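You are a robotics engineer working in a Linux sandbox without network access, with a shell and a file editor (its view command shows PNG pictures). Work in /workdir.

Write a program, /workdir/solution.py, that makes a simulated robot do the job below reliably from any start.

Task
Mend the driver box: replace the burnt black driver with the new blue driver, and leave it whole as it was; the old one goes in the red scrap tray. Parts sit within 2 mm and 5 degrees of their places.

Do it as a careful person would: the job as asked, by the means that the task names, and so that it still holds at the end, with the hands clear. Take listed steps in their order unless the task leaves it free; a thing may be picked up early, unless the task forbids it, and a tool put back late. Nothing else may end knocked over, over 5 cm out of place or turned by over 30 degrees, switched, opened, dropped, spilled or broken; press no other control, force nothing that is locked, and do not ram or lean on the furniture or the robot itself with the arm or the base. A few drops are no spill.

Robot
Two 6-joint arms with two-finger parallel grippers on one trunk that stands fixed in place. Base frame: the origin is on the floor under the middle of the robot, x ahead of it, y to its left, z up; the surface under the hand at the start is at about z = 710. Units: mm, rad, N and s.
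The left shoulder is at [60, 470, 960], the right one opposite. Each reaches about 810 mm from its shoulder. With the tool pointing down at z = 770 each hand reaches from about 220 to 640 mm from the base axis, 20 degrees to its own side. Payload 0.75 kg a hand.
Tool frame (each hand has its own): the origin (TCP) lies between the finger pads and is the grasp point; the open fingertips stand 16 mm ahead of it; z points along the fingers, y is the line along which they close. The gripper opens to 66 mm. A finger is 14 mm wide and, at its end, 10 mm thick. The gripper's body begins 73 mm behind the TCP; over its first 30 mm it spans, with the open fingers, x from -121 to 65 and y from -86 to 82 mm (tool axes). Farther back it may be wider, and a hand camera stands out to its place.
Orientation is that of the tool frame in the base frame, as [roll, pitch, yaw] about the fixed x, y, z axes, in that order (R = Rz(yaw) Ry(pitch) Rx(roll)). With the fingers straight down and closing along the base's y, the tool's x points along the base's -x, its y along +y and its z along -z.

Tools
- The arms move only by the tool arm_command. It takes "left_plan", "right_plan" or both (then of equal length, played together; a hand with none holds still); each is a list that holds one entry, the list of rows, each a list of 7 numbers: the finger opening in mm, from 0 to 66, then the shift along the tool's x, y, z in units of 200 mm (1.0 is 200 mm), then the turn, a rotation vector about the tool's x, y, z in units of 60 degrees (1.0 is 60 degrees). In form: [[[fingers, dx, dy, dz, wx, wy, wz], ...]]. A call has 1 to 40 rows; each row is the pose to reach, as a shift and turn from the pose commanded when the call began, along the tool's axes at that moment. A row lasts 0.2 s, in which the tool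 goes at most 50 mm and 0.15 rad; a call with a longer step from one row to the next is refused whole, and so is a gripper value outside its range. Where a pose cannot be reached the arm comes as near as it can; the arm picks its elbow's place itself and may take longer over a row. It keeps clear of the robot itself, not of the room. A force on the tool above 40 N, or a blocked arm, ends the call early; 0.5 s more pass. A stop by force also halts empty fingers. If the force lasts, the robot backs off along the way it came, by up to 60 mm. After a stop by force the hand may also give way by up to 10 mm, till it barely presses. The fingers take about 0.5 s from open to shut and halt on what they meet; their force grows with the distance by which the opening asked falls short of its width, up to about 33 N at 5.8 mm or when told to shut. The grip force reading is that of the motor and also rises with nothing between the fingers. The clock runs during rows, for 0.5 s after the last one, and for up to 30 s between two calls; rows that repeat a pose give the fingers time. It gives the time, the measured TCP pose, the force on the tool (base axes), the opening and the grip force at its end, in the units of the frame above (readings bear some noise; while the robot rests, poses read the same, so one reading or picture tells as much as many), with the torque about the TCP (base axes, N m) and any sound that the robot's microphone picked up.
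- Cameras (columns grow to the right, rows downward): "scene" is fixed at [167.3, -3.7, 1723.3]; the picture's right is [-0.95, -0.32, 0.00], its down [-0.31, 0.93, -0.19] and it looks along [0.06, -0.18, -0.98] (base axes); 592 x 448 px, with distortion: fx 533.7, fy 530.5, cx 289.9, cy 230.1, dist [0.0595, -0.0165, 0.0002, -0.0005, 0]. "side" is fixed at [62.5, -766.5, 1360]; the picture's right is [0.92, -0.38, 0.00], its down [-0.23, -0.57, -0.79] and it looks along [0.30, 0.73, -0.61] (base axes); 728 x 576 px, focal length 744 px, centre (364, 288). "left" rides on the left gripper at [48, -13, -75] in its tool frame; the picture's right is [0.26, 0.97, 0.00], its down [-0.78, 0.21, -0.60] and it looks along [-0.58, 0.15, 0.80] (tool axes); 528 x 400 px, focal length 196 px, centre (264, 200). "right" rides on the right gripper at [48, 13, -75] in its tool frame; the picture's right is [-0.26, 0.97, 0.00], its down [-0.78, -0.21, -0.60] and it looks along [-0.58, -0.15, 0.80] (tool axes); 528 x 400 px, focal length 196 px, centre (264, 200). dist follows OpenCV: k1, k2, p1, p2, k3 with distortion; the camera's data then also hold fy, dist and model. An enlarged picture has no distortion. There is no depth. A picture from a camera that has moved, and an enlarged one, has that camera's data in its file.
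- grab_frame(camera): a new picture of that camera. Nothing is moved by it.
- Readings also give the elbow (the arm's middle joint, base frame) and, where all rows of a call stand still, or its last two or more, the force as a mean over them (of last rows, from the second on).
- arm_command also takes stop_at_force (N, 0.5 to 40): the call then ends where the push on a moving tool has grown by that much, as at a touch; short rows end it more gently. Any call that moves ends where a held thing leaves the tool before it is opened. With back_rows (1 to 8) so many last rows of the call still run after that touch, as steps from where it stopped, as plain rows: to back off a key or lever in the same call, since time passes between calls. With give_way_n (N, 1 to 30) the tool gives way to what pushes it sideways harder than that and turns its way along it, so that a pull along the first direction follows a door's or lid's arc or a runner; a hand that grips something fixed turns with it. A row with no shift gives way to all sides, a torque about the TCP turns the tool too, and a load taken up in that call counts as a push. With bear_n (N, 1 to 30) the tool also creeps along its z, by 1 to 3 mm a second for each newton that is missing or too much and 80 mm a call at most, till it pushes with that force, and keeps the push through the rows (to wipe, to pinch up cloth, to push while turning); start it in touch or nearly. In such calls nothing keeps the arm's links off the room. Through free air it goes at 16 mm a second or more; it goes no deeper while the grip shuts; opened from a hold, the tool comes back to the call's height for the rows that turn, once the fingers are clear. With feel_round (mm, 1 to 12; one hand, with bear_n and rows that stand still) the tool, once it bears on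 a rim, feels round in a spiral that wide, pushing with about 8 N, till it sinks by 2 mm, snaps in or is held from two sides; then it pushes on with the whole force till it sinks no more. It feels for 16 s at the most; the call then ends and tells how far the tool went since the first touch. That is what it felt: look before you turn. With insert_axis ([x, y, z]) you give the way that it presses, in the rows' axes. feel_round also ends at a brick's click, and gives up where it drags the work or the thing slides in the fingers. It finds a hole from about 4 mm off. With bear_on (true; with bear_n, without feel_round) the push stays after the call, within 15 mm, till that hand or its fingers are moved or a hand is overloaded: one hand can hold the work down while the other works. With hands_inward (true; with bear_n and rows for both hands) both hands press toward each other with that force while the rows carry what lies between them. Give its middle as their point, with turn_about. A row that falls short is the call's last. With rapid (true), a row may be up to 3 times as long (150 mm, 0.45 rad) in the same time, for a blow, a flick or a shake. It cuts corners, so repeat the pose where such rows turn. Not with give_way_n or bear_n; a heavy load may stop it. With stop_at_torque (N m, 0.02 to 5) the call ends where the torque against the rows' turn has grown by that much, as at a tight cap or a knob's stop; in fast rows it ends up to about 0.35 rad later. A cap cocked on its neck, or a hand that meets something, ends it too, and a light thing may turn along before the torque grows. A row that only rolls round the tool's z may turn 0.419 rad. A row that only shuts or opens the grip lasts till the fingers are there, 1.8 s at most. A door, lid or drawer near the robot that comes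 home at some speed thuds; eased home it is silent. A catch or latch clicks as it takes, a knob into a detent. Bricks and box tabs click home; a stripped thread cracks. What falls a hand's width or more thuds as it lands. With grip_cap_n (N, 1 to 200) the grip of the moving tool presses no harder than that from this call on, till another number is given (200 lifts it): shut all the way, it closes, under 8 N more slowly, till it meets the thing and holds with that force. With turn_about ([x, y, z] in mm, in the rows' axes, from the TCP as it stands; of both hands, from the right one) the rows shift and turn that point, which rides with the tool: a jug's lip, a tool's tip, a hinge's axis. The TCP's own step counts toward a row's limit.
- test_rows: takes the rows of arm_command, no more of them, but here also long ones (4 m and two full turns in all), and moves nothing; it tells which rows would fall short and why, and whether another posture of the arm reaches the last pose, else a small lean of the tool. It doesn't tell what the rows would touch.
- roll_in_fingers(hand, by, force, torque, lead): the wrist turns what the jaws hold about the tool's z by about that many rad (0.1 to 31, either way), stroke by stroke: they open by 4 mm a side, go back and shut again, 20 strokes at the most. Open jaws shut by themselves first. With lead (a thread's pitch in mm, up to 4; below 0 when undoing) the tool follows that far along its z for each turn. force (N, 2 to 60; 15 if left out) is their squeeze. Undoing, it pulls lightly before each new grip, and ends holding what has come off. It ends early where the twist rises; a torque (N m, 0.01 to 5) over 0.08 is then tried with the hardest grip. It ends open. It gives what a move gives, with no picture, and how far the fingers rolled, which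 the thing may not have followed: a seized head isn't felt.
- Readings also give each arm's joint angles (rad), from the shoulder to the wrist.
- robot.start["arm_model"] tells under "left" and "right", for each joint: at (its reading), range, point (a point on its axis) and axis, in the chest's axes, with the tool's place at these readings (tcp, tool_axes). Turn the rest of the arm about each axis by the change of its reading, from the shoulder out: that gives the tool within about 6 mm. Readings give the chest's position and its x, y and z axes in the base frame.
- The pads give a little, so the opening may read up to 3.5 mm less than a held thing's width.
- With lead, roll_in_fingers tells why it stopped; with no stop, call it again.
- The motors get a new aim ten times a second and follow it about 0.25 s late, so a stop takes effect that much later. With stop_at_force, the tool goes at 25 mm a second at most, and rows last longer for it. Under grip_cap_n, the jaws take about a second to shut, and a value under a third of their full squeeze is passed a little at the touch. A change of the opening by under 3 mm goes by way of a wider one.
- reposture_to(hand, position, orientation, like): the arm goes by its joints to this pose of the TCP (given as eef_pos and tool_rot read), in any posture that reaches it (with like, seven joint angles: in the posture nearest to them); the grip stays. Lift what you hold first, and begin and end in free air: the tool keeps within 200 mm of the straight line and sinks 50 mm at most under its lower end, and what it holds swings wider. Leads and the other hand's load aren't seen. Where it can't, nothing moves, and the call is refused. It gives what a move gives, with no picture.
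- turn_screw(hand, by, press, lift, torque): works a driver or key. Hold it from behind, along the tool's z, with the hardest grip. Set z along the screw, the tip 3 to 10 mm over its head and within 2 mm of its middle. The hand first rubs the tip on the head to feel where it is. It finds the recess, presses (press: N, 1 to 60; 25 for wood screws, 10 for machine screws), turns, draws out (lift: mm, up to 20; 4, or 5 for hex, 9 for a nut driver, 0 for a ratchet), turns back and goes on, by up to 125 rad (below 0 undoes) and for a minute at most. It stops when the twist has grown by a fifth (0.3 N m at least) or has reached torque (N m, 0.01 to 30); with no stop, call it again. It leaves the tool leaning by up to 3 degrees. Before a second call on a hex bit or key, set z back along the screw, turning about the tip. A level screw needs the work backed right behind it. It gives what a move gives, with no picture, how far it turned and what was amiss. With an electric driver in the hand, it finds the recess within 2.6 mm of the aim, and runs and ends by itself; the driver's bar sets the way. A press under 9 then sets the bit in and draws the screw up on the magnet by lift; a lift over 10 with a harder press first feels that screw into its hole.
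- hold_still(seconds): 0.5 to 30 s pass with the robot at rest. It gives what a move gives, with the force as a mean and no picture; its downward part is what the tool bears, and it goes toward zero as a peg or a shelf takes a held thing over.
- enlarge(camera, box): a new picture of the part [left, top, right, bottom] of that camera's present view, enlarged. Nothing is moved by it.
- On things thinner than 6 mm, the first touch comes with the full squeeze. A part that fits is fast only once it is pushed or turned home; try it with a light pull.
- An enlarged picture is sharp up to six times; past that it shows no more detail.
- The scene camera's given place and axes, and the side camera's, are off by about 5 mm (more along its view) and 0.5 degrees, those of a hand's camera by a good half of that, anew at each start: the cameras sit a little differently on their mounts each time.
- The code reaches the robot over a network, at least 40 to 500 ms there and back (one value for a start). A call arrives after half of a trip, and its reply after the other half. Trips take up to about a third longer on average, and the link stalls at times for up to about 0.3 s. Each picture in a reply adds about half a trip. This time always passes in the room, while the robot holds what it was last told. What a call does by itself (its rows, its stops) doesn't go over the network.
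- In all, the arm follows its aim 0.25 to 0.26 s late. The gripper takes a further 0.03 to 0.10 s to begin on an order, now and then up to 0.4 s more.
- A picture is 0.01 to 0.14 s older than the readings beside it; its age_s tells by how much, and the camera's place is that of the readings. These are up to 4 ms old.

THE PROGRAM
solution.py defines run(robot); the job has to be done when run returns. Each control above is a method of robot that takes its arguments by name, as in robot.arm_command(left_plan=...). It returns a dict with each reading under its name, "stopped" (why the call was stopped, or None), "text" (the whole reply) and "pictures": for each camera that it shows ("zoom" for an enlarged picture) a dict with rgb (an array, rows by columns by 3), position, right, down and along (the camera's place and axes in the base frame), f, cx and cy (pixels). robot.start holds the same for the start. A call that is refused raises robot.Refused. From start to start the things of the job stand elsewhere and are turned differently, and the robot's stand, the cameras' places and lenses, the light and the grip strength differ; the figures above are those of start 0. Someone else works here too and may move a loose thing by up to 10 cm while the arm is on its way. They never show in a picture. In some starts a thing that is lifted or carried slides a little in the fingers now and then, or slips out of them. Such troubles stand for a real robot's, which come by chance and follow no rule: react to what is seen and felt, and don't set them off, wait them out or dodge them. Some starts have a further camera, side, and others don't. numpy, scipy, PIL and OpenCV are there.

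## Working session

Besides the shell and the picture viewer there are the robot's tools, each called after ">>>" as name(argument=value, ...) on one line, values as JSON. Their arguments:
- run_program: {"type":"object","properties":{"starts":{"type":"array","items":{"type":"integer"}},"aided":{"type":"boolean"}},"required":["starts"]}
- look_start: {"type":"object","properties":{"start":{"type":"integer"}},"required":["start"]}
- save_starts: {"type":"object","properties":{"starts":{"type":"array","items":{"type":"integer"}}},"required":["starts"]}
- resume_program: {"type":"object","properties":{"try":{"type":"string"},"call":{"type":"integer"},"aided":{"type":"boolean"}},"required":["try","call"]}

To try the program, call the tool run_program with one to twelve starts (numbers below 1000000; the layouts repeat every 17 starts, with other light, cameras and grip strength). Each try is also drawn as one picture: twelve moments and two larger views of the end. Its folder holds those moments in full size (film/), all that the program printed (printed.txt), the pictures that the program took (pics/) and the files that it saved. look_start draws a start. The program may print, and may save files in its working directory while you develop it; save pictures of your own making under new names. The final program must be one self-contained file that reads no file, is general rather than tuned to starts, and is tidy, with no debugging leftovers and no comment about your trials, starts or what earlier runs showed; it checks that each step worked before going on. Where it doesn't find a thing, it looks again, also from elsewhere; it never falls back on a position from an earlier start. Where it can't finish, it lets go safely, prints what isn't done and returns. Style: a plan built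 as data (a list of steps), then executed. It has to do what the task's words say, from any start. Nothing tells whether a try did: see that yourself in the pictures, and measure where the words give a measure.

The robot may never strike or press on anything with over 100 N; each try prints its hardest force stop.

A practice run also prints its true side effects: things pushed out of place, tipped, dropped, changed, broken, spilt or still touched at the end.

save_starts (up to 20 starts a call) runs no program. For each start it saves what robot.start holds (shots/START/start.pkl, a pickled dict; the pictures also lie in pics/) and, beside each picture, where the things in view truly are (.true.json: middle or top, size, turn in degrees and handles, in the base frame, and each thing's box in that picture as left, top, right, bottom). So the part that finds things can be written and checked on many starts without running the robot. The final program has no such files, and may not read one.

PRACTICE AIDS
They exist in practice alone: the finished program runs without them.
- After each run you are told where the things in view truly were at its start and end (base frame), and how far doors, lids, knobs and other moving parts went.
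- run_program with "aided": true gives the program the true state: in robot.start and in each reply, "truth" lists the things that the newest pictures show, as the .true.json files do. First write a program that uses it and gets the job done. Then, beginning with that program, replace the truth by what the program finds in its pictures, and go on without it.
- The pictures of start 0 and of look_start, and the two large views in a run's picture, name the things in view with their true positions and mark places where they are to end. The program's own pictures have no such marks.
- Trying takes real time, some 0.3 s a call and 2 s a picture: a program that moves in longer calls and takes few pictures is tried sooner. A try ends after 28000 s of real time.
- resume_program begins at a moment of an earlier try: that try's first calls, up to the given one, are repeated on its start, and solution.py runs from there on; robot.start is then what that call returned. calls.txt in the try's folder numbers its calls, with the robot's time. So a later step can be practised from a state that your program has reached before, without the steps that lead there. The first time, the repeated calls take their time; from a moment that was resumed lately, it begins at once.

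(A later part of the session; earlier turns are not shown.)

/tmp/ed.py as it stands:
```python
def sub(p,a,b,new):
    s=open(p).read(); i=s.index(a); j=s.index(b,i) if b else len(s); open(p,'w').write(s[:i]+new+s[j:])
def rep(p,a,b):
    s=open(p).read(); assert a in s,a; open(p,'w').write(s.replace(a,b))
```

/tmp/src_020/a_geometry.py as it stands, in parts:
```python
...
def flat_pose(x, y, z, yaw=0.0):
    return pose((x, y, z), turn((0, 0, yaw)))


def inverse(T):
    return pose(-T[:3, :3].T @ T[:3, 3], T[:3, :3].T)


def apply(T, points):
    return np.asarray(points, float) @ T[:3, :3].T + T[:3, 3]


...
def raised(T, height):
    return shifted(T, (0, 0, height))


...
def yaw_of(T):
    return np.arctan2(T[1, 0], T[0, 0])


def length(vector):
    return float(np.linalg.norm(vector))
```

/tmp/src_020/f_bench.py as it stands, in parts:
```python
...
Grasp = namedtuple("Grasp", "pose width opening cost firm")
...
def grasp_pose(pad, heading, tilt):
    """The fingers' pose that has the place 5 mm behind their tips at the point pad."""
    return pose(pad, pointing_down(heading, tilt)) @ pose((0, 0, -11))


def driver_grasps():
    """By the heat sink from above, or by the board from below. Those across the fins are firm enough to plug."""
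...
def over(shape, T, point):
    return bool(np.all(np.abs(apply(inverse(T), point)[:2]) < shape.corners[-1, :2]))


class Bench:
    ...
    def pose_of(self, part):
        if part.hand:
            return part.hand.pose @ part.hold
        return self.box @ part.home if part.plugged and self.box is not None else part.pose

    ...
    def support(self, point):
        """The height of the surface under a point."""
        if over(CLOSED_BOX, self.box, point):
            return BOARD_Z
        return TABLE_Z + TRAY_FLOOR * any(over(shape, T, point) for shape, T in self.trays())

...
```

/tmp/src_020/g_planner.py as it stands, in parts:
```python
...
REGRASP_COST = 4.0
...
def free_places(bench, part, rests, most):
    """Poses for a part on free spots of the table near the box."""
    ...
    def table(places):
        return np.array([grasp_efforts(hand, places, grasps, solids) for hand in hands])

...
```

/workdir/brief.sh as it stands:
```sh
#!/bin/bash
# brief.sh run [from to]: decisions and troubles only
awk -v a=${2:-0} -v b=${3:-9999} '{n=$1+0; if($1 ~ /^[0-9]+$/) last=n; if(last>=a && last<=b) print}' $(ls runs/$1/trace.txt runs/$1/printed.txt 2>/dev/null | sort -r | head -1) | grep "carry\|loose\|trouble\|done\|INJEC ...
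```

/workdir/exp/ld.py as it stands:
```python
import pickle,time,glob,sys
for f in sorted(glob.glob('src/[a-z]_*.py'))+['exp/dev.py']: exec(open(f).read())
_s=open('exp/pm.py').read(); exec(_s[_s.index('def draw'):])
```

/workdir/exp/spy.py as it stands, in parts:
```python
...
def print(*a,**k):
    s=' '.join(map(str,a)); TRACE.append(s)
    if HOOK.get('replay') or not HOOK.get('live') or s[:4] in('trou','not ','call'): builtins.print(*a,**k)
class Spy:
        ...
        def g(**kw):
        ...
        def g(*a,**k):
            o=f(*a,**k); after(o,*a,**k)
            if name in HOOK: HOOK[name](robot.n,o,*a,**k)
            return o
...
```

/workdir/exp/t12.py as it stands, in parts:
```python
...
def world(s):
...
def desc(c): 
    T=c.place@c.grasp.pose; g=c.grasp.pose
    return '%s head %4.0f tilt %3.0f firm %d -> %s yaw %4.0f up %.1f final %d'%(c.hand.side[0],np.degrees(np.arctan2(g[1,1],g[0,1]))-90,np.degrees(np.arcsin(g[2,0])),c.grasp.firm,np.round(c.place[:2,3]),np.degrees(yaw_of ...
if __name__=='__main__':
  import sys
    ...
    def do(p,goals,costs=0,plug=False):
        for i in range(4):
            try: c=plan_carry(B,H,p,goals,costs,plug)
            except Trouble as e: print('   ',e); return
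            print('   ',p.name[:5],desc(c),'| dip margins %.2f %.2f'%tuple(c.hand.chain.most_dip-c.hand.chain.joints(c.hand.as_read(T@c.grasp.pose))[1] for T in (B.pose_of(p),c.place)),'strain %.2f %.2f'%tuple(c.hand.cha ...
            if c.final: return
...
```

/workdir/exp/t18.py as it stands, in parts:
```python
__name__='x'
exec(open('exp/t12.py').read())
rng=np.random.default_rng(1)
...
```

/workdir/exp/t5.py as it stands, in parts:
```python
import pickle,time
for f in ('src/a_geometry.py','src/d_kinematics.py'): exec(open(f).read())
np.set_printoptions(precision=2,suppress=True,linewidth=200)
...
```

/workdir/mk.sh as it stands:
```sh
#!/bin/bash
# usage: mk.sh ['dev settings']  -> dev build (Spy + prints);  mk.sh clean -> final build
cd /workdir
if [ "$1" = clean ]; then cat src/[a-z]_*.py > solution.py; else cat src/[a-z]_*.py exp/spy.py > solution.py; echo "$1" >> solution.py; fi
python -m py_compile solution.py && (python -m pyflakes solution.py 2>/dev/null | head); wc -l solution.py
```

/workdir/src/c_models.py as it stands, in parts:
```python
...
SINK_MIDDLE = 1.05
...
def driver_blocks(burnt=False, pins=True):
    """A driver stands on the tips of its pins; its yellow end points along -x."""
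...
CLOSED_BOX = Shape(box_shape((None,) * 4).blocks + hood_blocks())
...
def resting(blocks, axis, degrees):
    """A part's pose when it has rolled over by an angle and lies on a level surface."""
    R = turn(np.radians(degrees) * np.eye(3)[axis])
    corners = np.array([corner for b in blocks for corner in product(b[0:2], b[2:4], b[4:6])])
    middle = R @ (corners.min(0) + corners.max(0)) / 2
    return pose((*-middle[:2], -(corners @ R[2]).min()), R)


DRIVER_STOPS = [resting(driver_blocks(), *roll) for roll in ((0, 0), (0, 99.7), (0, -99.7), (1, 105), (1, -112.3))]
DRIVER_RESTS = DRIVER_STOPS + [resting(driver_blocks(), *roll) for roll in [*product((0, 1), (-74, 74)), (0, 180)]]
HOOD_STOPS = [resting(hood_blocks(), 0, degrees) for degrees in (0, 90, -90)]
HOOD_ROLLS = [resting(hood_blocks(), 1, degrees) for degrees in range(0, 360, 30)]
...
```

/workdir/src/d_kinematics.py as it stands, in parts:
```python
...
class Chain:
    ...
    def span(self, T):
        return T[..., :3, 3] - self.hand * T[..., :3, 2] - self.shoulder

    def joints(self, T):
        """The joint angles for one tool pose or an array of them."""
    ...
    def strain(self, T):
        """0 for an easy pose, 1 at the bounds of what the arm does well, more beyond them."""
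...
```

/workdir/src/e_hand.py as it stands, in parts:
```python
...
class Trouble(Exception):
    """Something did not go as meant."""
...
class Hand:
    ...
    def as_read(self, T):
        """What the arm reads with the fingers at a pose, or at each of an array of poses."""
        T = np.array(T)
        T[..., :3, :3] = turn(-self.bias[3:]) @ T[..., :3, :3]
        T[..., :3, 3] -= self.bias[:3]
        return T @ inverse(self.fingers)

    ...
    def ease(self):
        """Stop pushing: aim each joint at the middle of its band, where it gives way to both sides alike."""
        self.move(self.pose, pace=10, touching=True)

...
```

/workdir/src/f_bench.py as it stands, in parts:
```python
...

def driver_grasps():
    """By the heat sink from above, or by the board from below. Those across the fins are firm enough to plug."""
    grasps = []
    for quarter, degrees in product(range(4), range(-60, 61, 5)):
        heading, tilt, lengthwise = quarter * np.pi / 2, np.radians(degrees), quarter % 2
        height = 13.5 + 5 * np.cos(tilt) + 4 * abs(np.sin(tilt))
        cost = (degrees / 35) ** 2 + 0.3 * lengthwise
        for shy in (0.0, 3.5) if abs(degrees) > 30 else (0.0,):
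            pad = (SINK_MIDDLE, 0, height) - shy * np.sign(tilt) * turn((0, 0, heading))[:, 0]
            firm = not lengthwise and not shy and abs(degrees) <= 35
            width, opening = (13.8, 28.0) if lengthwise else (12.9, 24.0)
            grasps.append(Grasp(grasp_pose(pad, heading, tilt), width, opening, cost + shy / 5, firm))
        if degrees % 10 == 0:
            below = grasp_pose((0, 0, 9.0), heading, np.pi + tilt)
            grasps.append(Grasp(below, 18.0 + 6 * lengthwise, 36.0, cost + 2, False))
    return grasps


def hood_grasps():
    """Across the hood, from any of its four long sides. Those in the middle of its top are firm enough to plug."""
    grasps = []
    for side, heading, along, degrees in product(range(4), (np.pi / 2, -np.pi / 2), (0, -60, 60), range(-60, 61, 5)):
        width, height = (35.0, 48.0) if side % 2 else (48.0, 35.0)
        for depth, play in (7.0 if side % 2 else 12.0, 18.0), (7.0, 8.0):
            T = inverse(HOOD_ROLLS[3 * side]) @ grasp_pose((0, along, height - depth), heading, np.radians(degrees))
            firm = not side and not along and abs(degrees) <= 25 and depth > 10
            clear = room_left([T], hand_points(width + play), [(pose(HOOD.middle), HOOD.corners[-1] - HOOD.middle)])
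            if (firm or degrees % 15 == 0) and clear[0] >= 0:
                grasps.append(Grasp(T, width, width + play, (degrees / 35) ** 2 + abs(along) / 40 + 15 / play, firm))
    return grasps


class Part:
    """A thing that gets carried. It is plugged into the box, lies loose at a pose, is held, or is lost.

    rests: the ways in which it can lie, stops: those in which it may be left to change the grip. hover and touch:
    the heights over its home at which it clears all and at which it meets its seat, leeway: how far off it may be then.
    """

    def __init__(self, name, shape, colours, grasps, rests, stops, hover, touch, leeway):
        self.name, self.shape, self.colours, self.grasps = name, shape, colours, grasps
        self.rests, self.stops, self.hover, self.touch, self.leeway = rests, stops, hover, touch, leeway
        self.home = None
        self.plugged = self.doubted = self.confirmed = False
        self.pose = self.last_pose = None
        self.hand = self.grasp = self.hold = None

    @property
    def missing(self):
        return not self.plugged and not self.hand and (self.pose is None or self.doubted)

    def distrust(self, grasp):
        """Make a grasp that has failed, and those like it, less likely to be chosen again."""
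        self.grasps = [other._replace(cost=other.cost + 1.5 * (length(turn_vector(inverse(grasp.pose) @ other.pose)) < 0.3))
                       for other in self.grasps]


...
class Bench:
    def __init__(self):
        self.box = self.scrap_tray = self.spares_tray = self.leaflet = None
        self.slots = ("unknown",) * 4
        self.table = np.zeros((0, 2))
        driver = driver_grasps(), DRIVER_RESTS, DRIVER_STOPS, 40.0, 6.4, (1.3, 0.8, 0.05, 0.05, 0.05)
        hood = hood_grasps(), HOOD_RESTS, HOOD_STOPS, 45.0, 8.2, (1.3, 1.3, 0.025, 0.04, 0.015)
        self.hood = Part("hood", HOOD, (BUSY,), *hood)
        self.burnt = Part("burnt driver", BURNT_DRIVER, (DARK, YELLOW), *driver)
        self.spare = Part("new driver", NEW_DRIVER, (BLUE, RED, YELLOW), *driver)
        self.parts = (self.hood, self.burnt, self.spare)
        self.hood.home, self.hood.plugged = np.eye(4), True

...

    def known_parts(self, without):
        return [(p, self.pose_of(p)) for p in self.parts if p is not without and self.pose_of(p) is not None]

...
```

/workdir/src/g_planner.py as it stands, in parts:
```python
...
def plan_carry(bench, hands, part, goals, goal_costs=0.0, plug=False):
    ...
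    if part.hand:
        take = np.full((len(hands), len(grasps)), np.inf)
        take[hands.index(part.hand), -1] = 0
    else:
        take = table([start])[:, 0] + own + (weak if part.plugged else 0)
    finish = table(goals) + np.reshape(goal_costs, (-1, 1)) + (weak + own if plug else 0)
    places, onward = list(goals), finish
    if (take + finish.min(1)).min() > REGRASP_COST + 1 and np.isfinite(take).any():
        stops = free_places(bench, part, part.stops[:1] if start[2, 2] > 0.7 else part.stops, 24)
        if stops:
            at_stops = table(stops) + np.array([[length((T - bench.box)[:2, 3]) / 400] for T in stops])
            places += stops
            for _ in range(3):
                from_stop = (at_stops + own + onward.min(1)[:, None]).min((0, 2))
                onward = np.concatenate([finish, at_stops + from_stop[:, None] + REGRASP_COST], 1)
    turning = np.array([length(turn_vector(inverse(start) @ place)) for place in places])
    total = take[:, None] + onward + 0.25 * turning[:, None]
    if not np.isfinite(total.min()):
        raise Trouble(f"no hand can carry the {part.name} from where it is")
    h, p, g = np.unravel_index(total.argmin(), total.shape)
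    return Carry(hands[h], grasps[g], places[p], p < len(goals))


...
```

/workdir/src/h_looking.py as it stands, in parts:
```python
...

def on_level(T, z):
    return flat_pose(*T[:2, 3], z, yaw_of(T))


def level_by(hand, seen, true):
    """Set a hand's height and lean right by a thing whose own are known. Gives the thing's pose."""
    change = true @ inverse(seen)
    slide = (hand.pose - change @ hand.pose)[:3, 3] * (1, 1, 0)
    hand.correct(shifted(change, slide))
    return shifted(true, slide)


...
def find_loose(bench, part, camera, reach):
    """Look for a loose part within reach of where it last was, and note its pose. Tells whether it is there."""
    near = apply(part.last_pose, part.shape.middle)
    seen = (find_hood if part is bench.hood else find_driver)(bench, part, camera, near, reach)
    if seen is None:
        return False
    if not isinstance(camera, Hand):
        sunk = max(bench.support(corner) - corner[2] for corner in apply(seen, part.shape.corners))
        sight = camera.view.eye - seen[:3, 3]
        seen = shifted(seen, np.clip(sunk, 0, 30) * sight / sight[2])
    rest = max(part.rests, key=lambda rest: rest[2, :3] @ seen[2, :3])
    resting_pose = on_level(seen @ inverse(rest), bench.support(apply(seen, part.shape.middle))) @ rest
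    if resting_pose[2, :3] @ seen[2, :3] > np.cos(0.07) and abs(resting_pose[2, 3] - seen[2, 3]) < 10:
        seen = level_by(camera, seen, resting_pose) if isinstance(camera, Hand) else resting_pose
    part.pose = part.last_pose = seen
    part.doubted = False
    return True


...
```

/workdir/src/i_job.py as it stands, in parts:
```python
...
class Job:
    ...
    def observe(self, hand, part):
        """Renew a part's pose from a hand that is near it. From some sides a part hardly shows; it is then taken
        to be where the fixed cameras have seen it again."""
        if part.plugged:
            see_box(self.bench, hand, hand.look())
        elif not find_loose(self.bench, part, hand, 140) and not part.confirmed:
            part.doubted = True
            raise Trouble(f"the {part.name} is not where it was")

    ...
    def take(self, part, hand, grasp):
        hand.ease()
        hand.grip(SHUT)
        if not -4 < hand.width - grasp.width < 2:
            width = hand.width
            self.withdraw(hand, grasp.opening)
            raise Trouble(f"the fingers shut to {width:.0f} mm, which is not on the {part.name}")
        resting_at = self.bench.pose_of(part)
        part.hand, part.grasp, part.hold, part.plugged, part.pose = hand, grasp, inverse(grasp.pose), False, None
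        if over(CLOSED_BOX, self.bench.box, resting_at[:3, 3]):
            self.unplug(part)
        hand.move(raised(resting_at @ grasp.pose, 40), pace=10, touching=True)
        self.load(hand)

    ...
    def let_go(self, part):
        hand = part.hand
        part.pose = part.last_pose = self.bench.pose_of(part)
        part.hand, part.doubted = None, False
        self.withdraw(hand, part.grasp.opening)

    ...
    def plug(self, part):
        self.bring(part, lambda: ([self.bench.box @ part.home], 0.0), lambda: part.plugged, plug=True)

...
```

```bash
cd /workdir; python - <<'E'
exec(open('exp/ed.py').read())
p='src/f_bench.py'
sub(p,'def driver_grasps():','def hood_grasps','''def driver_grasps():
    """By the heat sink from above, or by the board's edges from all round. Those across the fins are firm enough
    to plug."""
    grasps = []
    for quarter, degrees in product(range(4), range(-180, 180, 5)):
        heading, tilt, lengthwise = quarter * np.pi / 2, np.radians(degrees), quarter % 2
        if abs(degrees) <= 60:
            T = grasp_pose((SINK_MIDDLE, 0, 14.5 + 5 * np.cos(tilt) + 5 * abs(np.sin(tilt))), heading, tilt)
            width, opening = (13.8, 28.0) if lengthwise else (12.9, 24.0)
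            firm = not lengthwise and abs(degrees) <= 35
            grasps.append(Grasp(T, width, opening, (degrees / 35) ** 2 + 0.3 * lengthwise, firm))
        if abs(degrees) >= 50 and degrees % 10 == 0:
            T = grasp_pose((0, 0, 9.5 + 1.5 * np.cos(tilt)), heading, tilt)
            grasps.append(Grasp(T, 18.0 + 6 * lengthwise, 36.0, 1.8, False))
    return grasps


''')
sub(p,'    rests: the ways','        self.home = None','''    rests: the ways in which it can lie, stops: those in which it may be left to change the grip (upright first),
    leans: poses from which it falls upright. hover and touch: the heights over its home at which it clears all
    and at which it meets its seat, leeway: how far off it may be then.
    """

    def __init__(self, name, shape, colours, grasps, rests, stops, leans, hover, touch, leeway):
        self.name, self.shape, self.colours, self.grasps = name, shape, colours, grasps
        self.rests, self.stops, self.leans = rests, stops, leans
        self.hover, self.touch, self.leeway = hover, touch, leeway
''')
rep(p,'DRIVER_RESTS, DRIVER_STOPS, 40.0','DRIVER_RESTS, DRIVER_STOPS, DRIVER_LEANS, 40.0')
rep(p,'HOOD_RESTS, HOOD_STOPS, 45.0','HOOD_RESTS, HOOD_STOPS, [], 45.0')
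rep(p,'''    def known_parts(self''','''    def settled(self, part, T):
        """The pose in which a part rests on what is under it that is nearest to a given one."""
        rest = max(part.rests, key=lambda rest: rest[2, :3] @ T[2, :3])
        return on_level(T @ inverse(rest), self.support(apply(T, part.shape.middle))) @ rest

    def known_parts(self''')
p='src/c_models.py'
rep(p,'HOOD_STOPS =','DRIVER_LEANS = [resting(driver_blocks(), *roll) for roll in ((0, 15), (0, -15), (1, 20), (1, -20))]\nHOOD_STOPS =')
p='src/h_looking.py'
sub(p,'def on_level','def level_by','')
sub(p,'    rest = max(part.rests','        seen = level_by','''    resting_pose = bench.settled(part, seen)
    height = 10 if over(CLOSED_BOX, bench.box, seen[:3, 3]) else 22
    if resting_pose[2, :3] @ seen[2, :3] > np.cos(0.11) and abs(resting_pose[2, 3] - seen[2, 3]) < height:
''')
rep('src/a_geometry.py','def length(','''def on_level(T, z):
    return flat_pose(*T[:2, 3], z, yaw_of(T))


def length(''')
p='src/g_planner.py'
sub(p,'        stops = free_places(bench, part, part.stops[:1] if','    turning = np.array','''        rests, leans = (part.stops[:1], []) if start[2, 2] > 0.7 else (part.stops, part.leans)
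        stops = free_places(bench, part, rests + leans, 24)
        if stops:
            at_stops = table(stops) + np.array([[length((T - bench.box)[:2, 3]) / 400] for T in stops])
            kind = np.arange(len(stops)) % len(rests + leans)
            leaning = kind >= len(rests)
            places += stops
            for _ in range(3):
                from_stop = (at_stops + own + onward.min(1)[:, None]).min((0, 2))
                from_stop = from_stop[np.arange(len(stops)) - kind * leaning] + 0.3 * leaning
                onward = np.concatenate([finish, at_stops + from_stop[:, None] + REGRASP_COST], 1)
''')
rep(p,'''        raise Trouble(f"no hand can carry''','''        part.doubted = True
        raise Trouble(f"no hand can carry''')
p='src/i_job.py'
rep(p,'''        hand.ease()
        self.let_go(part)
''','''        hand.ease()
        self.let_go(part)
        part.pose = part.last_pose = self.bench.settled(part, part.pose)
''')
rep('exp/t12.py',"p.plugged=False; p.pose=c.place","p.plugged=False; p.pose=B.settled(p,c.place)")
rep('exp/t12.py',"np.degrees(np.arcsin(g[2,0])),","np.degrees(np.arctan2(g[2,0],-g[2,2])),")
rep('exp/t12.py',"'strain %.2f","'w%.0f tilts %.0f %.0f'%(c.grasp.width,*[np.degrees(np.arcsin((T@c.grasp.pose)[2,0])) for T in (B.pose_of(p),c.place)]),'strain %.2f")
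E
python exp/t12.py 1 6 7 8 13| grep  "start\|new\|s$"
```

```text
start 1 False
    new d r head    0 tilt  20 firm 1 -> [360. -70.] yaw  150 up 1.0 final 0 | dip margins 0.09 0.38 w13 tilts 20 20 strain 0.75 0.00
    new d r head -180 tilt   5 firm 1 -> [455. -79.] yaw    0 up 1.0 final 1 | dip margins 0.39 0.35 w13 tilts 5 5 strain 0.00 0.04
    4.3s
start 6 False
    new d l head  -90 tilt -100 firm 0 -> [535. 163.] yaw  180 up -0.2 final 0 | dip margins 0.26 0.18 w24 tilts -0 -0 strain 0.00 0.39
    new d l head  -90 tilt -60 firm 0 -> [535. 178.] yaw    0 up 1.0 final 0 | dip margins 0.25 0.25 w24 tilts 40 -45 strain 0.22 0.40
    new d l head    0 tilt -15 firm 1 -> [455.  21.] yaw    0 up 1.0 final 1 | dip margins 0.34 0.24 w13 tilts -15 -15 strain 0.00 0.52
    16.4s
start 7 True
    new d r head  -90 tilt  -5 firm 0 -> [290. -70.] yaw  180 up 1.0 final 0 | dip margins 0.09 0.53 w14 tilts -5 -5 strain 0.81 0.00
    new d r head -180 tilt   0 firm 1 -> [405. -79.] yaw    0 up 1.0 final 1 | dip margins 0.49 0.43 w13 tilts 0 0 strain 0.00 0.00
    3.9s
start 8 True
    new d r head -180 tilt  25 firm 1 -> [455. -79.] yaw    0 up 1.0 final 1 | dip margins 0.11 0.46 w13 tilts 25 25 strain 0.65 0.00
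    2.8s
start 13 False
    new d l head -180 tilt -30 firm 1 -> [360. -70.] yaw  150 up 1.0 final 0 | dip margins 0.05 0.25 w13 tilts -30 -30 strain 0.91 0.19
    new d r head    0 tilt   0 firm 1 -> [ 455. -129.] yaw    0 up 1.0 final 1 | dip margins 0.40 0.41 w13 tilts 0 0 strain 0.00 0.00
    3.2s
```

```bash
cd /workdir; ./mk.sh
```

```text
2013 solution.py
```

>>> run_program(starts=[108,112,113,114,115,116], aided=true)

```text
start 108: the program ran to its end; ended at 372 s after 153 calls; force stops 0; side effects: none; picture: runs/022_start108/film.png
truly, at the start (base frame, mm): blue driver middle [455.0, 97.0, 768.0], turned -90.0 degrees; blue driver middle [455.0, 59.0, 768.0], turned -90.0 degrees; blue driver middle [548.0, 242.0, 718.0], turned 2.0 degrees; blue driver middle [455.0, -17.0, 768.0], turned -90.0 degrees; white slotted hood middle [455.0, 40.0, 770.0], turned -90.0 degrees; burnt black driver middle [455.0, 21.0, 768.0], turned -90.0 degrees; red scrap tray top [405.0, -160.0, 714.0], turned -90.0 degrees; green spares tray middle [479.0, 246.0, 714.0], turned -70.0 degrees; stepper driver box middle [455.0, 40.0, 736.0], turned -90.0 degrees; red scrap tray middle [405.0, -160.0, 722.0], turned -90.0 degrees
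truly, at the end (base frame, mm): blue driver middle [455.0, 97.0, 768.0], turned -90.0 degrees; blue driver middle [455.0, 59.0, 768.0], turned -90.0 degrees; blue driver middle [455.0, 21.0, 767.0], turned -90.0 degrees; blue driver middle [455.0, -17.0, 768.0], turned -90.0 degrees; white slotted hood middle [455.0, 40.0, 770.0], turned -90.0 degrees; burnt black driver middle [405.0, -161.0, 726.0], turned -121.0 degrees; red scrap tray top [405.0, -160.0, 714.0], turned -90.0 degrees; green spares tray middle [479.0, 246.0, 714.0], turned -70.0 degrees; red scrap tray middle [405.0, -160.0, 722.0], turned -90.0 degrees; stepper driver box middle [455.0, 40.0, 736.0], turned -90.0 degrees
calls 153 pics 49 robot time 372.1 real 519 cpu 118

start 112: the program ran to its end; ended at 257 s after 121 calls; force stops 0; side effects: none; picture: runs/022_start112/film.png
truly, at the start (base frame, mm): blue driver middle [405.0, 147.0, 768.0], turned -90.0 degrees; blue driver middle [405.0, 109.0, 768.0], turned -90.0 degrees; blue driver middle [504.0, 247.0, 722.0], turned 32.0 degrees; blue driver middle [405.0, 33.0, 768.0], turned -90.0 degrees; white slotted hood middle [405.0, 90.0, 770.0], turned -90.0 degrees; burnt black driver middle [405.0, 71.0, 768.0], turned -90.0 degrees; red scrap tray top [355.0, -110.0, 714.0], turned -90.0 degrees; red scrap tray middle [355.0, -110.0, 722.0], turned -90.0 degrees; stepper driver box middle [405.0, 90.0, 736.0], turned -90.0 degrees; green spares tray middle [355.0, 280.0, 714.0], turned -90.0 degrees; leaflet middle [735.0, -41.0, 843.0], turned -94.0 degrees
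truly, at the end (base frame, mm): blue driver middle [405.0, 147.0, 768.0], turned -90.0 degrees; blue driver middle [405.0, 109.0, 768.0], turned -90.0 degrees; blue driver middle [405.0, 71.0, 767.0], turned -90.0 degrees; blue driver middle [405.0, 33.0, 768.0], turned -90.0 degrees; white slotted hood middle [405.0, 90.0, 770.0], turned -90.0 degrees; burnt black driver middle [360.0, -113.0, 726.0], turned -150.0 degrees; red scrap tray top [355.0, -110.0, 714.0], turned -90.0 degrees; green spares tray middle [355.0, 280.0, 714.0], turned -90.0 degrees; stepper driver box middle [405.0, 90.0, 736.0], turned -90.0 degrees; red scrap tray middle [355.0, -110.0, 722.0], turned -90.0 degrees
calls 121 pics 41 robot time 257.4 real 328 cpu 70

start 113: the program ran to its end; ended at 301 s after 126 calls; force stops 0; side effects: none; picture: runs/022_start113/film.png
truly, at the start (base frame, mm): blue driver middle [455.0, 47.0, 768.0], turned -90.0 degrees; blue driver middle [455.0, 9.0, 768.0], turned -90.0 degrees; blue driver middle [497.0, -148.0, 722.0], turned 172.0 degrees; blue driver middle [455.0, -67.0, 768.0], turned -90.0 degrees; white slotted hood middle [455.0, -10.0, 770.0], turned -90.0 degrees; burnt black driver middle [455.0, -29.0, 768.0], turned -90.0 degrees; red scrap tray top [405.0, -210.0, 714.0], turned -90.0 degrees; stepper driver box middle [455.0, -10.0, 736.0], turned -90.0 degrees; green spares tray middle [405.0, 180.0, 714.0], turned -90.0 degrees; red scrap tray middle [405.0, -210.0, 722.0], turned -90.0 degrees; leaflet middle [759.0, 7.0, 843.0], turned -91.0 degrees
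truly, at the end (base frame, mm): blue driver middle [455.0, 47.0, 768.0], turned -90.0 degrees; blue driver middle [455.0, 9.0, 768.0], turned -90.0 degrees; blue driver middle [455.0, -29.0, 767.0], turned -90.0 degrees; blue driver middle [455.0, -67.0, 768.0], turned -90.0 degrees; white slotted hood middle [455.0, -10.0, 770.0], turned -90.0 degrees; burnt black driver middle [410.0, -208.0, 726.0], turned -122.0 degrees; red scrap tray top [405.0, -210.0, 714.0], turned -90.0 degrees; red scrap tray middle [405.0, -210.0, 722.0], turned -90.0 degrees; green spares tray middle [405.0, 180.0, 714.0], turned -90.0 degrees
trouble: the new driver is not where it was
calls 126 pics 45 robot time 300.7 real 381 cpu 66

start 114: the program ran to its end; ended at 280 s after 116 calls; force stops 0; side effects: none; picture: runs/022_start114/film.png
truly, at the start (base frame, mm): blue driver middle [355.0, 97.0, 768.0], turned -90.0 degrees; blue driver middle [355.0, 59.0, 768.0], turned -90.0 degrees; blue driver middle [455.0, 139.0, 722.0], turned -45.0 degrees; blue driver middle [355.0, -17.0, 768.0], turned -90.0 degrees; white slotted hood middle [355.0, 40.0, 770.0], turned -90.0 degrees; burnt black driver middle [355.0, 21.0, 768.0], turned -90.0 degrees; red scrap tray top [305.0, -160.0, 714.0], turned -90.0 degrees; green spares tray middle [305.0, 230.0, 714.0], turned -90.0 degrees; stepper driver box middle [355.0, 40.0, 736.0], turned -90.0 degrees; red scrap tray middle [305.0, -160.0, 722.0], turned -90.0 degrees; leaflet middle [629.0, -51.0, 843.0], turned -98.0 degrees
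truly, at the end (base frame, mm): blue driver middle [355.0, 97.0, 768.0], turned -90.0 degrees; blue driver middle [355.0, 59.0, 768.0], turned -90.0 degrees; blue driver middle [355.0, 21.0, 767.0], turned -90.0 degrees; blue driver middle [355.0, -17.0, 768.0], turned -90.0 degrees; white slotted hood middle [355.0, 40.0, 770.0], turned -90.0 degrees; burnt black driver middle [303.0, -158.0, 726.0], turned -120.0 degrees; red scrap tray top [305.0, -160.0, 714.0], turned -90.0 degrees; green spares tray middle [305.0, 230.0, 714.0], turned -90.0 degrees; red scrap tray middle [305.0, -160.0, 722.0], turned -90.0 degrees; stepper driver box middle [355.0, 40.0, 736.0], turned -90.0 degrees
calls 116 pics 40 robot time 279.5 real 383 cpu 89

start 115: the program ran to its end; ended at 337 s after 110 calls; force stops 0; side effects: none; picture: runs/022_start115/film.png
truly, at the start (base frame, mm): blue driver middle [455.0, -53.0, 768.0], turned -90.0 degrees; blue driver middle [455.0, -91.0, 768.0], turned -90.0 degrees; blue driver middle [555.0, 23.0, 722.0], turned 77.0 degrees; blue driver middle [455.0, -167.0, 768.0], turned -90.0 degrees; white slotted hood middle [455.0, -110.0, 770.0], turned -90.0 degrees; burnt black driver middle [455.0, -129.0, 768.0], turned -90.0 degrees; red scrap tray top [405.0, -310.0, 714.0], turned -90.0 degrees; green spares tray middle [405.0, 80.0, 714.0], turned -90.0 degrees; red scrap tray middle [405.0, -310.0, 722.0], turned -90.0 degrees; stepper driver box middle [455.0, -110.0, 736.0], turned -90.0 degrees; leaflet middle [774.0, -189.0, 843.0], turned -87.0 degrees
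truly, at the end (base frame, mm): blue driver middle [455.0, -53.0, 768.0], turned -90.0 degrees; blue driver middle [455.0, -91.0, 768.0], turned -90.0 degrees; blue driver middle [555.0, 23.0, 722.0], turned 77.0 degrees; blue driver middle [455.0, -167.0, 768.0], turned -90.0 degrees; white slotted hood middle [319.0, -178.0, 727.0], turned -90.0 degrees; burnt black driver middle [414.0, -303.0, 726.0], turned -91.0 degrees; red scrap tray top [405.0, -310.0, 714.0], turned -90.0 degrees; red scrap tray middle [405.0, -310.0, 722.0], turned -90.0 degrees; stepper driver box middle [455.0, -110.0, 736.0], turned -90.0 degrees; green spares tray middle [405.0, 80.0, 714.0], turned -90.0 degrees
trouble: no hand can carry the new driver from where it is
trouble: no hand can carry the new driver from where it is
trouble: no hand can carry the new driver from where it is
trouble: no hand can carry the new driver from where it is
trouble: no hand can carry the new driver from where it is
trouble: no hand can carry the new driver from where it is
trouble: no hand can carry the new driver from where it is
not done: plug the new driver in; put the hood back; move the hands clear
calls 110 pics 47 robot time 337.2 real 400 cpu 80

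start 116: the program ran to its end; ended at 286 s after 129 calls; force stops 0; side effects: none; picture: runs/022_start116/film.png
truly, at the start (base frame, mm): blue driver middle [405.0, -3.0, 768.0], turned -90.0 degrees; blue driver middle [405.0, -41.0, 768.0], turned -90.0 degrees; blue driver middle [463.0, 144.0, 722.0], turned -170.0 degrees; blue driver middle [405.0, -117.0, 768.0], turned -90.0 degrees; white slotted hood middle [405.0, -60.0, 770.0], turned -90.0 degrees; burnt black driver middle [405.0, -79.0, 768.0], turned -90.0 degrees; red scrap tray top [355.0, -260.0, 714.0], turned -90.0 degrees; green spares tray middle [355.0, 130.0, 714.0], turned -90.0 degrees; stepper driver box middle [405.0, -60.0, 736.0], turned -90.0 degrees; red scrap tray middle [355.0, -260.0, 722.0], turned -90.0 degrees; leaflet middle [658.0, -169.0, 843.0], turned -91.0 degrees
truly, at the end (base frame, mm): blue driver middle [405.0, -3.0, 768.0], turned -90.0 degrees; blue driver middle [405.0, -41.0, 768.0], turned -90.0 degrees; blue driver middle [405.0, -79.0, 767.0], turned -90.0 degrees; blue driver middle [405.0, -117.0, 768.0], turned -90.0 degrees; white slotted hood middle [405.0, -60.0, 770.0], turned -90.0 degrees; burnt black driver middle [362.0, -259.0, 726.0], turned -89.0 degrees; red scrap tray top [355.0, -260.0, 714.0], turned -90.0 degrees; red scrap tray middle [355.0, -260.0, 722.0], turned -90.0 degrees; green spares tray middle [355.0, 130.0, 714.0], turned -90.0 degrees; stepper driver box middle [405.0, -60.0, 736.0], turned -90.0 degrees
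calls 129 pics 43 robot time 286.4 real 348 cpu 62
```

```bash
cd /workdir; for s in 108 112 113 114 116; do grep -h "heard\|seated\|trouble" runs/022_start$s/trace.txt | tr -s ' ' | cut -c1-70| tr '\n' ';'; echo; done; grep "bias left\|loose new\|carry\|pattern" runs/022_start115/trace.txt | head -24 | cut -c1-170; echo; ./brief.sh 022_start113 55 100 "driver fits"
```

```text
 [29] ['heard: pop'] None; [54] ['heard: pop'] None; [124] ['heard: snap'] None; 128 297.1 seated fit 0.84 170 [-0.7 0.2 0.2 | 0.6 1.9 -0.0]; [148] ['heard: snap'] None;
 [28] ['heard: pop'] None; [55] ['heard: pop'] None; [90] ['heard: snap'] None; 94 201.9 seated fit 0.81 130 [-0.2 0.3 1.2 | 0.3 1.8 -0.2]; [116] ['heard: snap'] None;
 [26] ['heard: pop'] None; [57] ['heard: pop'] None;trouble: the new driver is not where it was; [98] ['heard: snap'] None; 102 240.2 seated fit 0.90 277 [-0.2 0.1 -0.5 | 0.0 -0.1 -0.1]; [121] ['heard: snap'] None;
 [33] ['heard: pop'] None; [56] ['heard: pop'] None; [91] ['heard: snap'] None; 95 225.4 seated fit 0.88 161 [-0.4 0.3 -0.1 | 0.7 1.6 -0.4]; [111] ['heard: snap'] None;
 [31] ['heard: pop'] None; [52] ['heard: pop'] None; [100] ['heard: snap'] None; 104 228.7 seated fit 0.72 106 [-0.4 0.2 -0.5 | 0.2 1.1 -0.1]; [124] ['heard: snap'] None;
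    9  15.1 pattern BOX_PATTERN [('0.45', '(454 -108 752 y-180 t0)'), ('0.26', '(382 30 752 y-180 t0)'), ('0.24', '(532 -102 752 y0 t0)')]
   12  27.2 bias left [-5.0 1.0 3.0 | -1.7 -0.8 -2.6]
   16  43.2 pattern SCRAP_PATTERN [('0.71', '(410 -300 710 y-180 t0)')]
   16  43.2 pattern SCRAP_PATTERN [('0.52', '(395 -290 710 y-180 t0)')]
   16  43.2 pattern SCRAP_PATTERN [('0.66', '(405 -295 710 y-180 t0)')]
   16  43.2 pattern SPARES_PATTERN [('0.83', '(405 85 710 y-6 t0)')]
   16  43.2 pattern SPARES_PATTERN [('0.53', '(405 85 710 y-6 t0)')]
   16  43.2 pattern SPARES_PATTERN [('0.61', '(405 85 710 y-6 t0)')]
   16  43.2 pattern LEAFLET_PATTERN [('0.37', '(680 -195 710 y3 t0)')]
   16  43.2 pattern LEAFLET_PATTERN [('0.44', '(690 -195 710 y3 t0)')]
   16  43.2 pattern LEAFLET_PATTERN [('0.52', '(690 -195 710 y6 t0)')]
   19  58.3 loose new driver scene True (554 29 710 y167 t0) [([555.0, 23.0, 722.0], 167.0, 0)]
   19  58.3 carry hood right grasp (0 0 34 y-90 t180) firm True to (314 -175 710 y0 t0) True
   29  83.0 carry hood right grasp (-0 -1 32 y-90 t180) firm True to (314 -175 710 y0 t0) True
   39 105.0 carry burnt driver right grasp (2 0 31 y180 t175) firm True to (410 -300 714 y0 t0) True
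   50 124.5 carry burnt driver right grasp (2 0 31 y180 t175) firm True to (410 -300 714 y0 t0) True
   52 129.3 pattern SCRAP_PATTERN [('0.50', '(405 -305 710 y-6 t0)')]
trouble: no hand can carry the new driver from where it is
   63 148.8 loose new driver scene True (555 29 710 y167 t0) [([555.0, 23.0, 722.0], 167.0, 0)]
   64 148.8 pattern BOX_PATTERN [('0.51', '(454 -102 752 y-0 t0)'), ('0.24', '(448 -24 752 y6 t0)'), ('0.23', '(520 -108 752 y-6 t0)')]
   66 157.1 bias left [-5.8 0.6 2.8 | -1.7 -0.9 -2.4]
   69 169.6 pattern SCRAP_PATTERN [('0.70', '(410 -300 710 y-180 t0)')]
   69 169.6 pattern SCRAP_PATTERN [('0.42', '(395 -290 710 y-180 t0)')]
   69 169.6 pattern SCRAP_PATTERN [('0.66', '(405 -295 710 y-180 t0)')]

[57] ['heard: pop'] None
58 144.1 carry burnt driver right grasp (-2 0 31 y-0 t165) firm True to (410 -205 714 y-30 t0) True
66 157.1 driver fits ['0.83+0.93 n84 (411 -204 713 y-31 t1)', '0.83+0.93 n84 (411 -204 713 y-31 t1)', '0.83+0.93 n84 (411 -204 713 y-31 t1)']
66 157.1 loose burnt driver right True (411 -203 714 y-31 t0) [([410.0, -208.0, 726.0], -32.0, 0)]
done: put the burnt driver in the scrap tray
66 157.1 carry new driver right grasp (0 0 31 y-0 t175) firm True to (455 -24 755 y-0 t0) True
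68 162.5 driver fits ['0.00+0.00 n0 (495 -142 710 y-98 t0)', '0.00+0.00 n0 (495 -142 710 y-98 t0)', '0.00+0.00 n0 (495 -142 710 y-98 t0)']
69 162.5 loose new driver right False (495 -142 710 y-98 t0) [([501.0, -241.0, 722.0], 263.0, 0)]
trouble: the new driver is not where it was
74 175.4 driver fits ['0.00+0.00 n0 (495 -142 710 y-98 t0)', '0.00+0.00 n0 (495 -142 710 y-98 t0)', '0.00+0.00 n0 (495 -142 710 y-98 t0)']
76 175.4 driver fits ['0.77+0.96 n157 (499 -236 711 y-97 t0)', '0.77+0.96 n157 (499 -236 711 y-97 t0)', '0.77+0.97 n157 (499 -236 711 y-97 t0)', '0.46
76 175.4 loose new driver scene True (499 -236 710 y-97 t0) [([501.0, -241.0, 722.0], 263.0, 0)]
82 198.0 carry new driver right grasp (-2 0 31 y180 t165) firm True to (454 -23 755 y-0 t0) True
84 208.0 driver fits ['0.65+0.89 n311 (505 -235 708 y-96 t1)', '0.65+0.89 n310 (505 -235 708 y-96 t1)', '0.25+0.56 n189 (499 -234 708 y-96 t1)']
84 208.0 loose new driver right True (506 -234 710 y-96 t0) [([501.0, -241.0, 722.0], 263.0, 0)]
86 210.7 driver fits ['0.67+0.88 n348 (506 -233 710 y-96 t0)', '0.67+0.88 n347 (506 -233 710 y-96 t0)', '0.67+0.88 n348 (506 -233 710 y-96 t0)']
86 210.7 loose new driver right True (506 -233 710 y-96 t0) [([501.0, -241.0, 722.0], 263.0, 0)]
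91 218.0 driver fits ['0.70+0.93 n336 (504 -230 750 y-96 t1)']
91 218.0 carry new driver right grasp (1 0 31 y180 t166) firm True to (454 -23 755 y-0 t0) True
93 223.5 driver fits ['0.67+0.92 n288 (455 -25 792 y0 t0)']
95 226.1 driver fits ['0.64+0.95 n288 (454 -23 770 y0 t1)']
97 228.7 driver fits ['0.64+0.92 n273 (455 -23 762 y-0 t0)']
[98] ['heard: snap'] None
```

```bash
cd /workdir; cat > /tmp/t.py <<'E'
exec(open('exp/t12.py').read().split("if __name__")[0])
np.set_printoptions(precision=2,suppress=True,linewidth=200)
B,H,t=world(13); h=H[0]; print(h.chain.upper_arm,h.chain.forearm,h.chain.hand)
for hd in (-13,-28,-42,-103,-78):
  for flip in (0,1):
    out=[]
    for tilt in range(15,66,10):
        T=grasp_pose((555,23,731.5),np.radians(hd+180*flip),np.radians(tilt*(1-2*flip))); r=h.as_read(T); q=h.chain.joints(r)
        out.append('%d: m%.2f sp%.0f tw%.1f b%.1f r%.1f s%.2f/%.2f'%(tilt,h.chain.most_dip-q[1],h.chain.upper_arm+h.chain.forearm-length(h.chain.span(r)),q[3],q[4],q[5],h.chain.strain(r),h.chain.strain(raised(r,30))))
    print(hd,flip,' | '.join(out))
E
python /tmp/t.py
```

```text
305.8754028273996 299.9728374920109 199.72248246093685
-13 0 15: m-0.18 sp-18 tw0.1 b1.3 r-0.6 s1.95/1.73 | 25: m-0.03 sp11 tw0.3 b1.0 r-0.7 s1.27/1.04 | 35: m0.09 sp36 tw0.5 b0.7 r-1.0 s0.72/0.54 | 45: m0.13 sp56 tw1.0 b0.5 r-1.4 s0.53/0.36 | 55: m0.13 sp70 tw1.5 b0.5 r-1.9 s1.01/0.92 | 65: m0.09 sp77 tw1.9 b0.7 r-2.3 s1.56/1.50
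-13 1 15: m-0.18 sp-12 tw0.1 b1.3 r2.6 s1.96/1.74 | 25: m0.01 sp16 tw0.3 b0.9 r2.4 s1.11/0.94 | 35: m0.10 sp40 tw0.6 b0.7 r2.1 s0.66/0.45 | 45: m0.14 sp59 tw1.0 b0.5 r1.7 s0.52/0.39 | 55: m0.12 sp72 tw1.5 b0.5 r1.2 s1.05/0.96 | 65: m0.08 sp78 tw1.9 b0.7 r0.8 s1.58/1.52
-28 0 15: m-0.18 sp-13 tw0.1 b1.3 r-0.3 s1.95/1.73 | 25: m0.04 sp20 tw0.2 b0.8 r-0.4 s0.97/0.87 | 35: m0.15 sp49 tw0.4 b0.5 r-0.6 s0.50/0.39 | 45: m0.19 sp73 tw0.9 b0.3 r-1.1 s1.07/1.00 | 55: m0.19 sp90 tw2.0 b0.3 r-2.2 s1.73/1.55 | 65: m0.15 sp100 tw2.5 b0.5 r-2.7 s2.38/2.31
-28 1 15: m-0.18 sp-6 tw0.1 b1.3 r2.9 s1.96/1.74 | 25: m0.07 sp26 tw0.2 b0.8 r2.8 s0.82/0.76 | 35: m0.16 sp54 tw0.4 b0.5 r2.5 s0.57/0.46 | 45: m0.19 sp77 tw1.0 b0.3 r1.9 s1.10/1.04 | 55: m0.18 sp93 tw2.1 b0.3 r0.9 s1.81/1.64 | 65: m0.14 sp101 tw2.5 b0.5 r0.4 s2.40/2.34
-42 0 15: m-0.18 sp-11 tw0.0 b1.3 r-0.0 s1.95/1.73 | 25: m0.06 sp23 tw0.0 b0.8 r-0.0 s0.89/0.81 | 35: m0.16 sp53 tw0.0 b0.4 r-0.0 s0.66/0.55 | 45: m0.21 sp78 tw0.0 b0.1 r-0.0 s1.46/1.35 | 55: m0.21 sp97 tw3.1 b0.2 r-3.1 s3.33/3.33 | 65: m0.17 sp108 tw3.1 b0.5 r-3.1 s3.34/3.34
-42 1 15: m-0.18 sp-4 tw0.0 b1.2 r3.1 s1.97/1.74 | 25: m0.09 sp29 tw0.0 b0.7 r3.1 s1.63/1.63 | 35: m0.18 sp59 tw0.0 b0.4 r3.1 s1.63/1.63 | 45: m0.21 sp83 tw0.0 b0.1 r3.1 s1.60/1.61 | 55: m0.20 sp100 tw3.1 b0.2 r0.0 s3.33/3.33 | 65: m0.16 sp109 tw3.1 b0.5 r0.0 s3.34/3.34
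-103 0 15: m-0.18 sp-39 tw-0.2 b1.4 r1.2 s2.01/2.00 | 25: m-0.20 sp-25 tw-0.4 b1.3 r1.2 s2.03/1.81 | 35: m-0.23 sp-15 tw-0.6 b1.3 r1.3 s2.16/1.94 | 45: m-0.26 sp-9 tw-0.8 b1.3 r1.5 s2.34/2.12 | 55: m-0.31 sp-6 tw-1.0 b1.3 r1.6 s2.55/2.33 | 65: m-0.36 sp-8 tw-1.2 b1.3 r1.7 s2.78/2.56
-103 1 15: m-0.18 sp-36 tw-0.2 b1.4 r-2.0 s1.96/1.94 | 25: m-0.20 sp-23 tw-0.4 b1.3 r-1.9 s2.05/1.84 | 35: m-0.23 sp-14 tw-0.6 b1.3 r-1.8 s2.20/1.98 | 45: m-0.27 sp-8 tw-0.8 b1.3 r-1.7 s2.38/2.16 | 55: m-0.32 sp-6 tw-1.0 b1.3 r-1.5 s2.59/2.37 | 65: m-0.37 sp-9 tw-1.2 b1.3 r-1.4 s2.83/2.61
-78 0 15: m-0.18 sp-21 tw-0.2 b1.3 r0.7 s1.95/1.73 | 25: m-0.09 sp5 tw-0.3 b1.1 r0.8 s1.56/1.27 | 35: m0.05 sp27 tw-0.6 b0.8 r1.1 s0.92/0.71 | 45: m0.09 sp45 tw-0.9 b0.7 r1.4 s0.73/0.42 | 55: m0.08 sp57 tw-1.4 b0.7 r1.8 s0.80/0.73 | 65: m0.04 sp62 tw-1.7 b0.7 r2.2 s1.27/1.22
-78 1 15: m-0.18 sp-16 tw-0.2 b1.3 r-2.4 s1.96/1.74 | 25: m-0.05 sp9 tw-0.3 b1.0 r-2.3 s1.35/1.07 | 35: m0.06 sp31 tw-0.6 b0.8 r-2.0 s0.86/0.63 | 45: m0.09 sp47 tw-1.0 b0.7 r-1.7 s0.72/0.41 | 55: m0.08 sp58 tw-1.4 b0.7 r-1.3 s0.83/0.77 | 65: m0.03 sp62 tw-1.7 b0.8 r-1.0 s1.28/1.24
```

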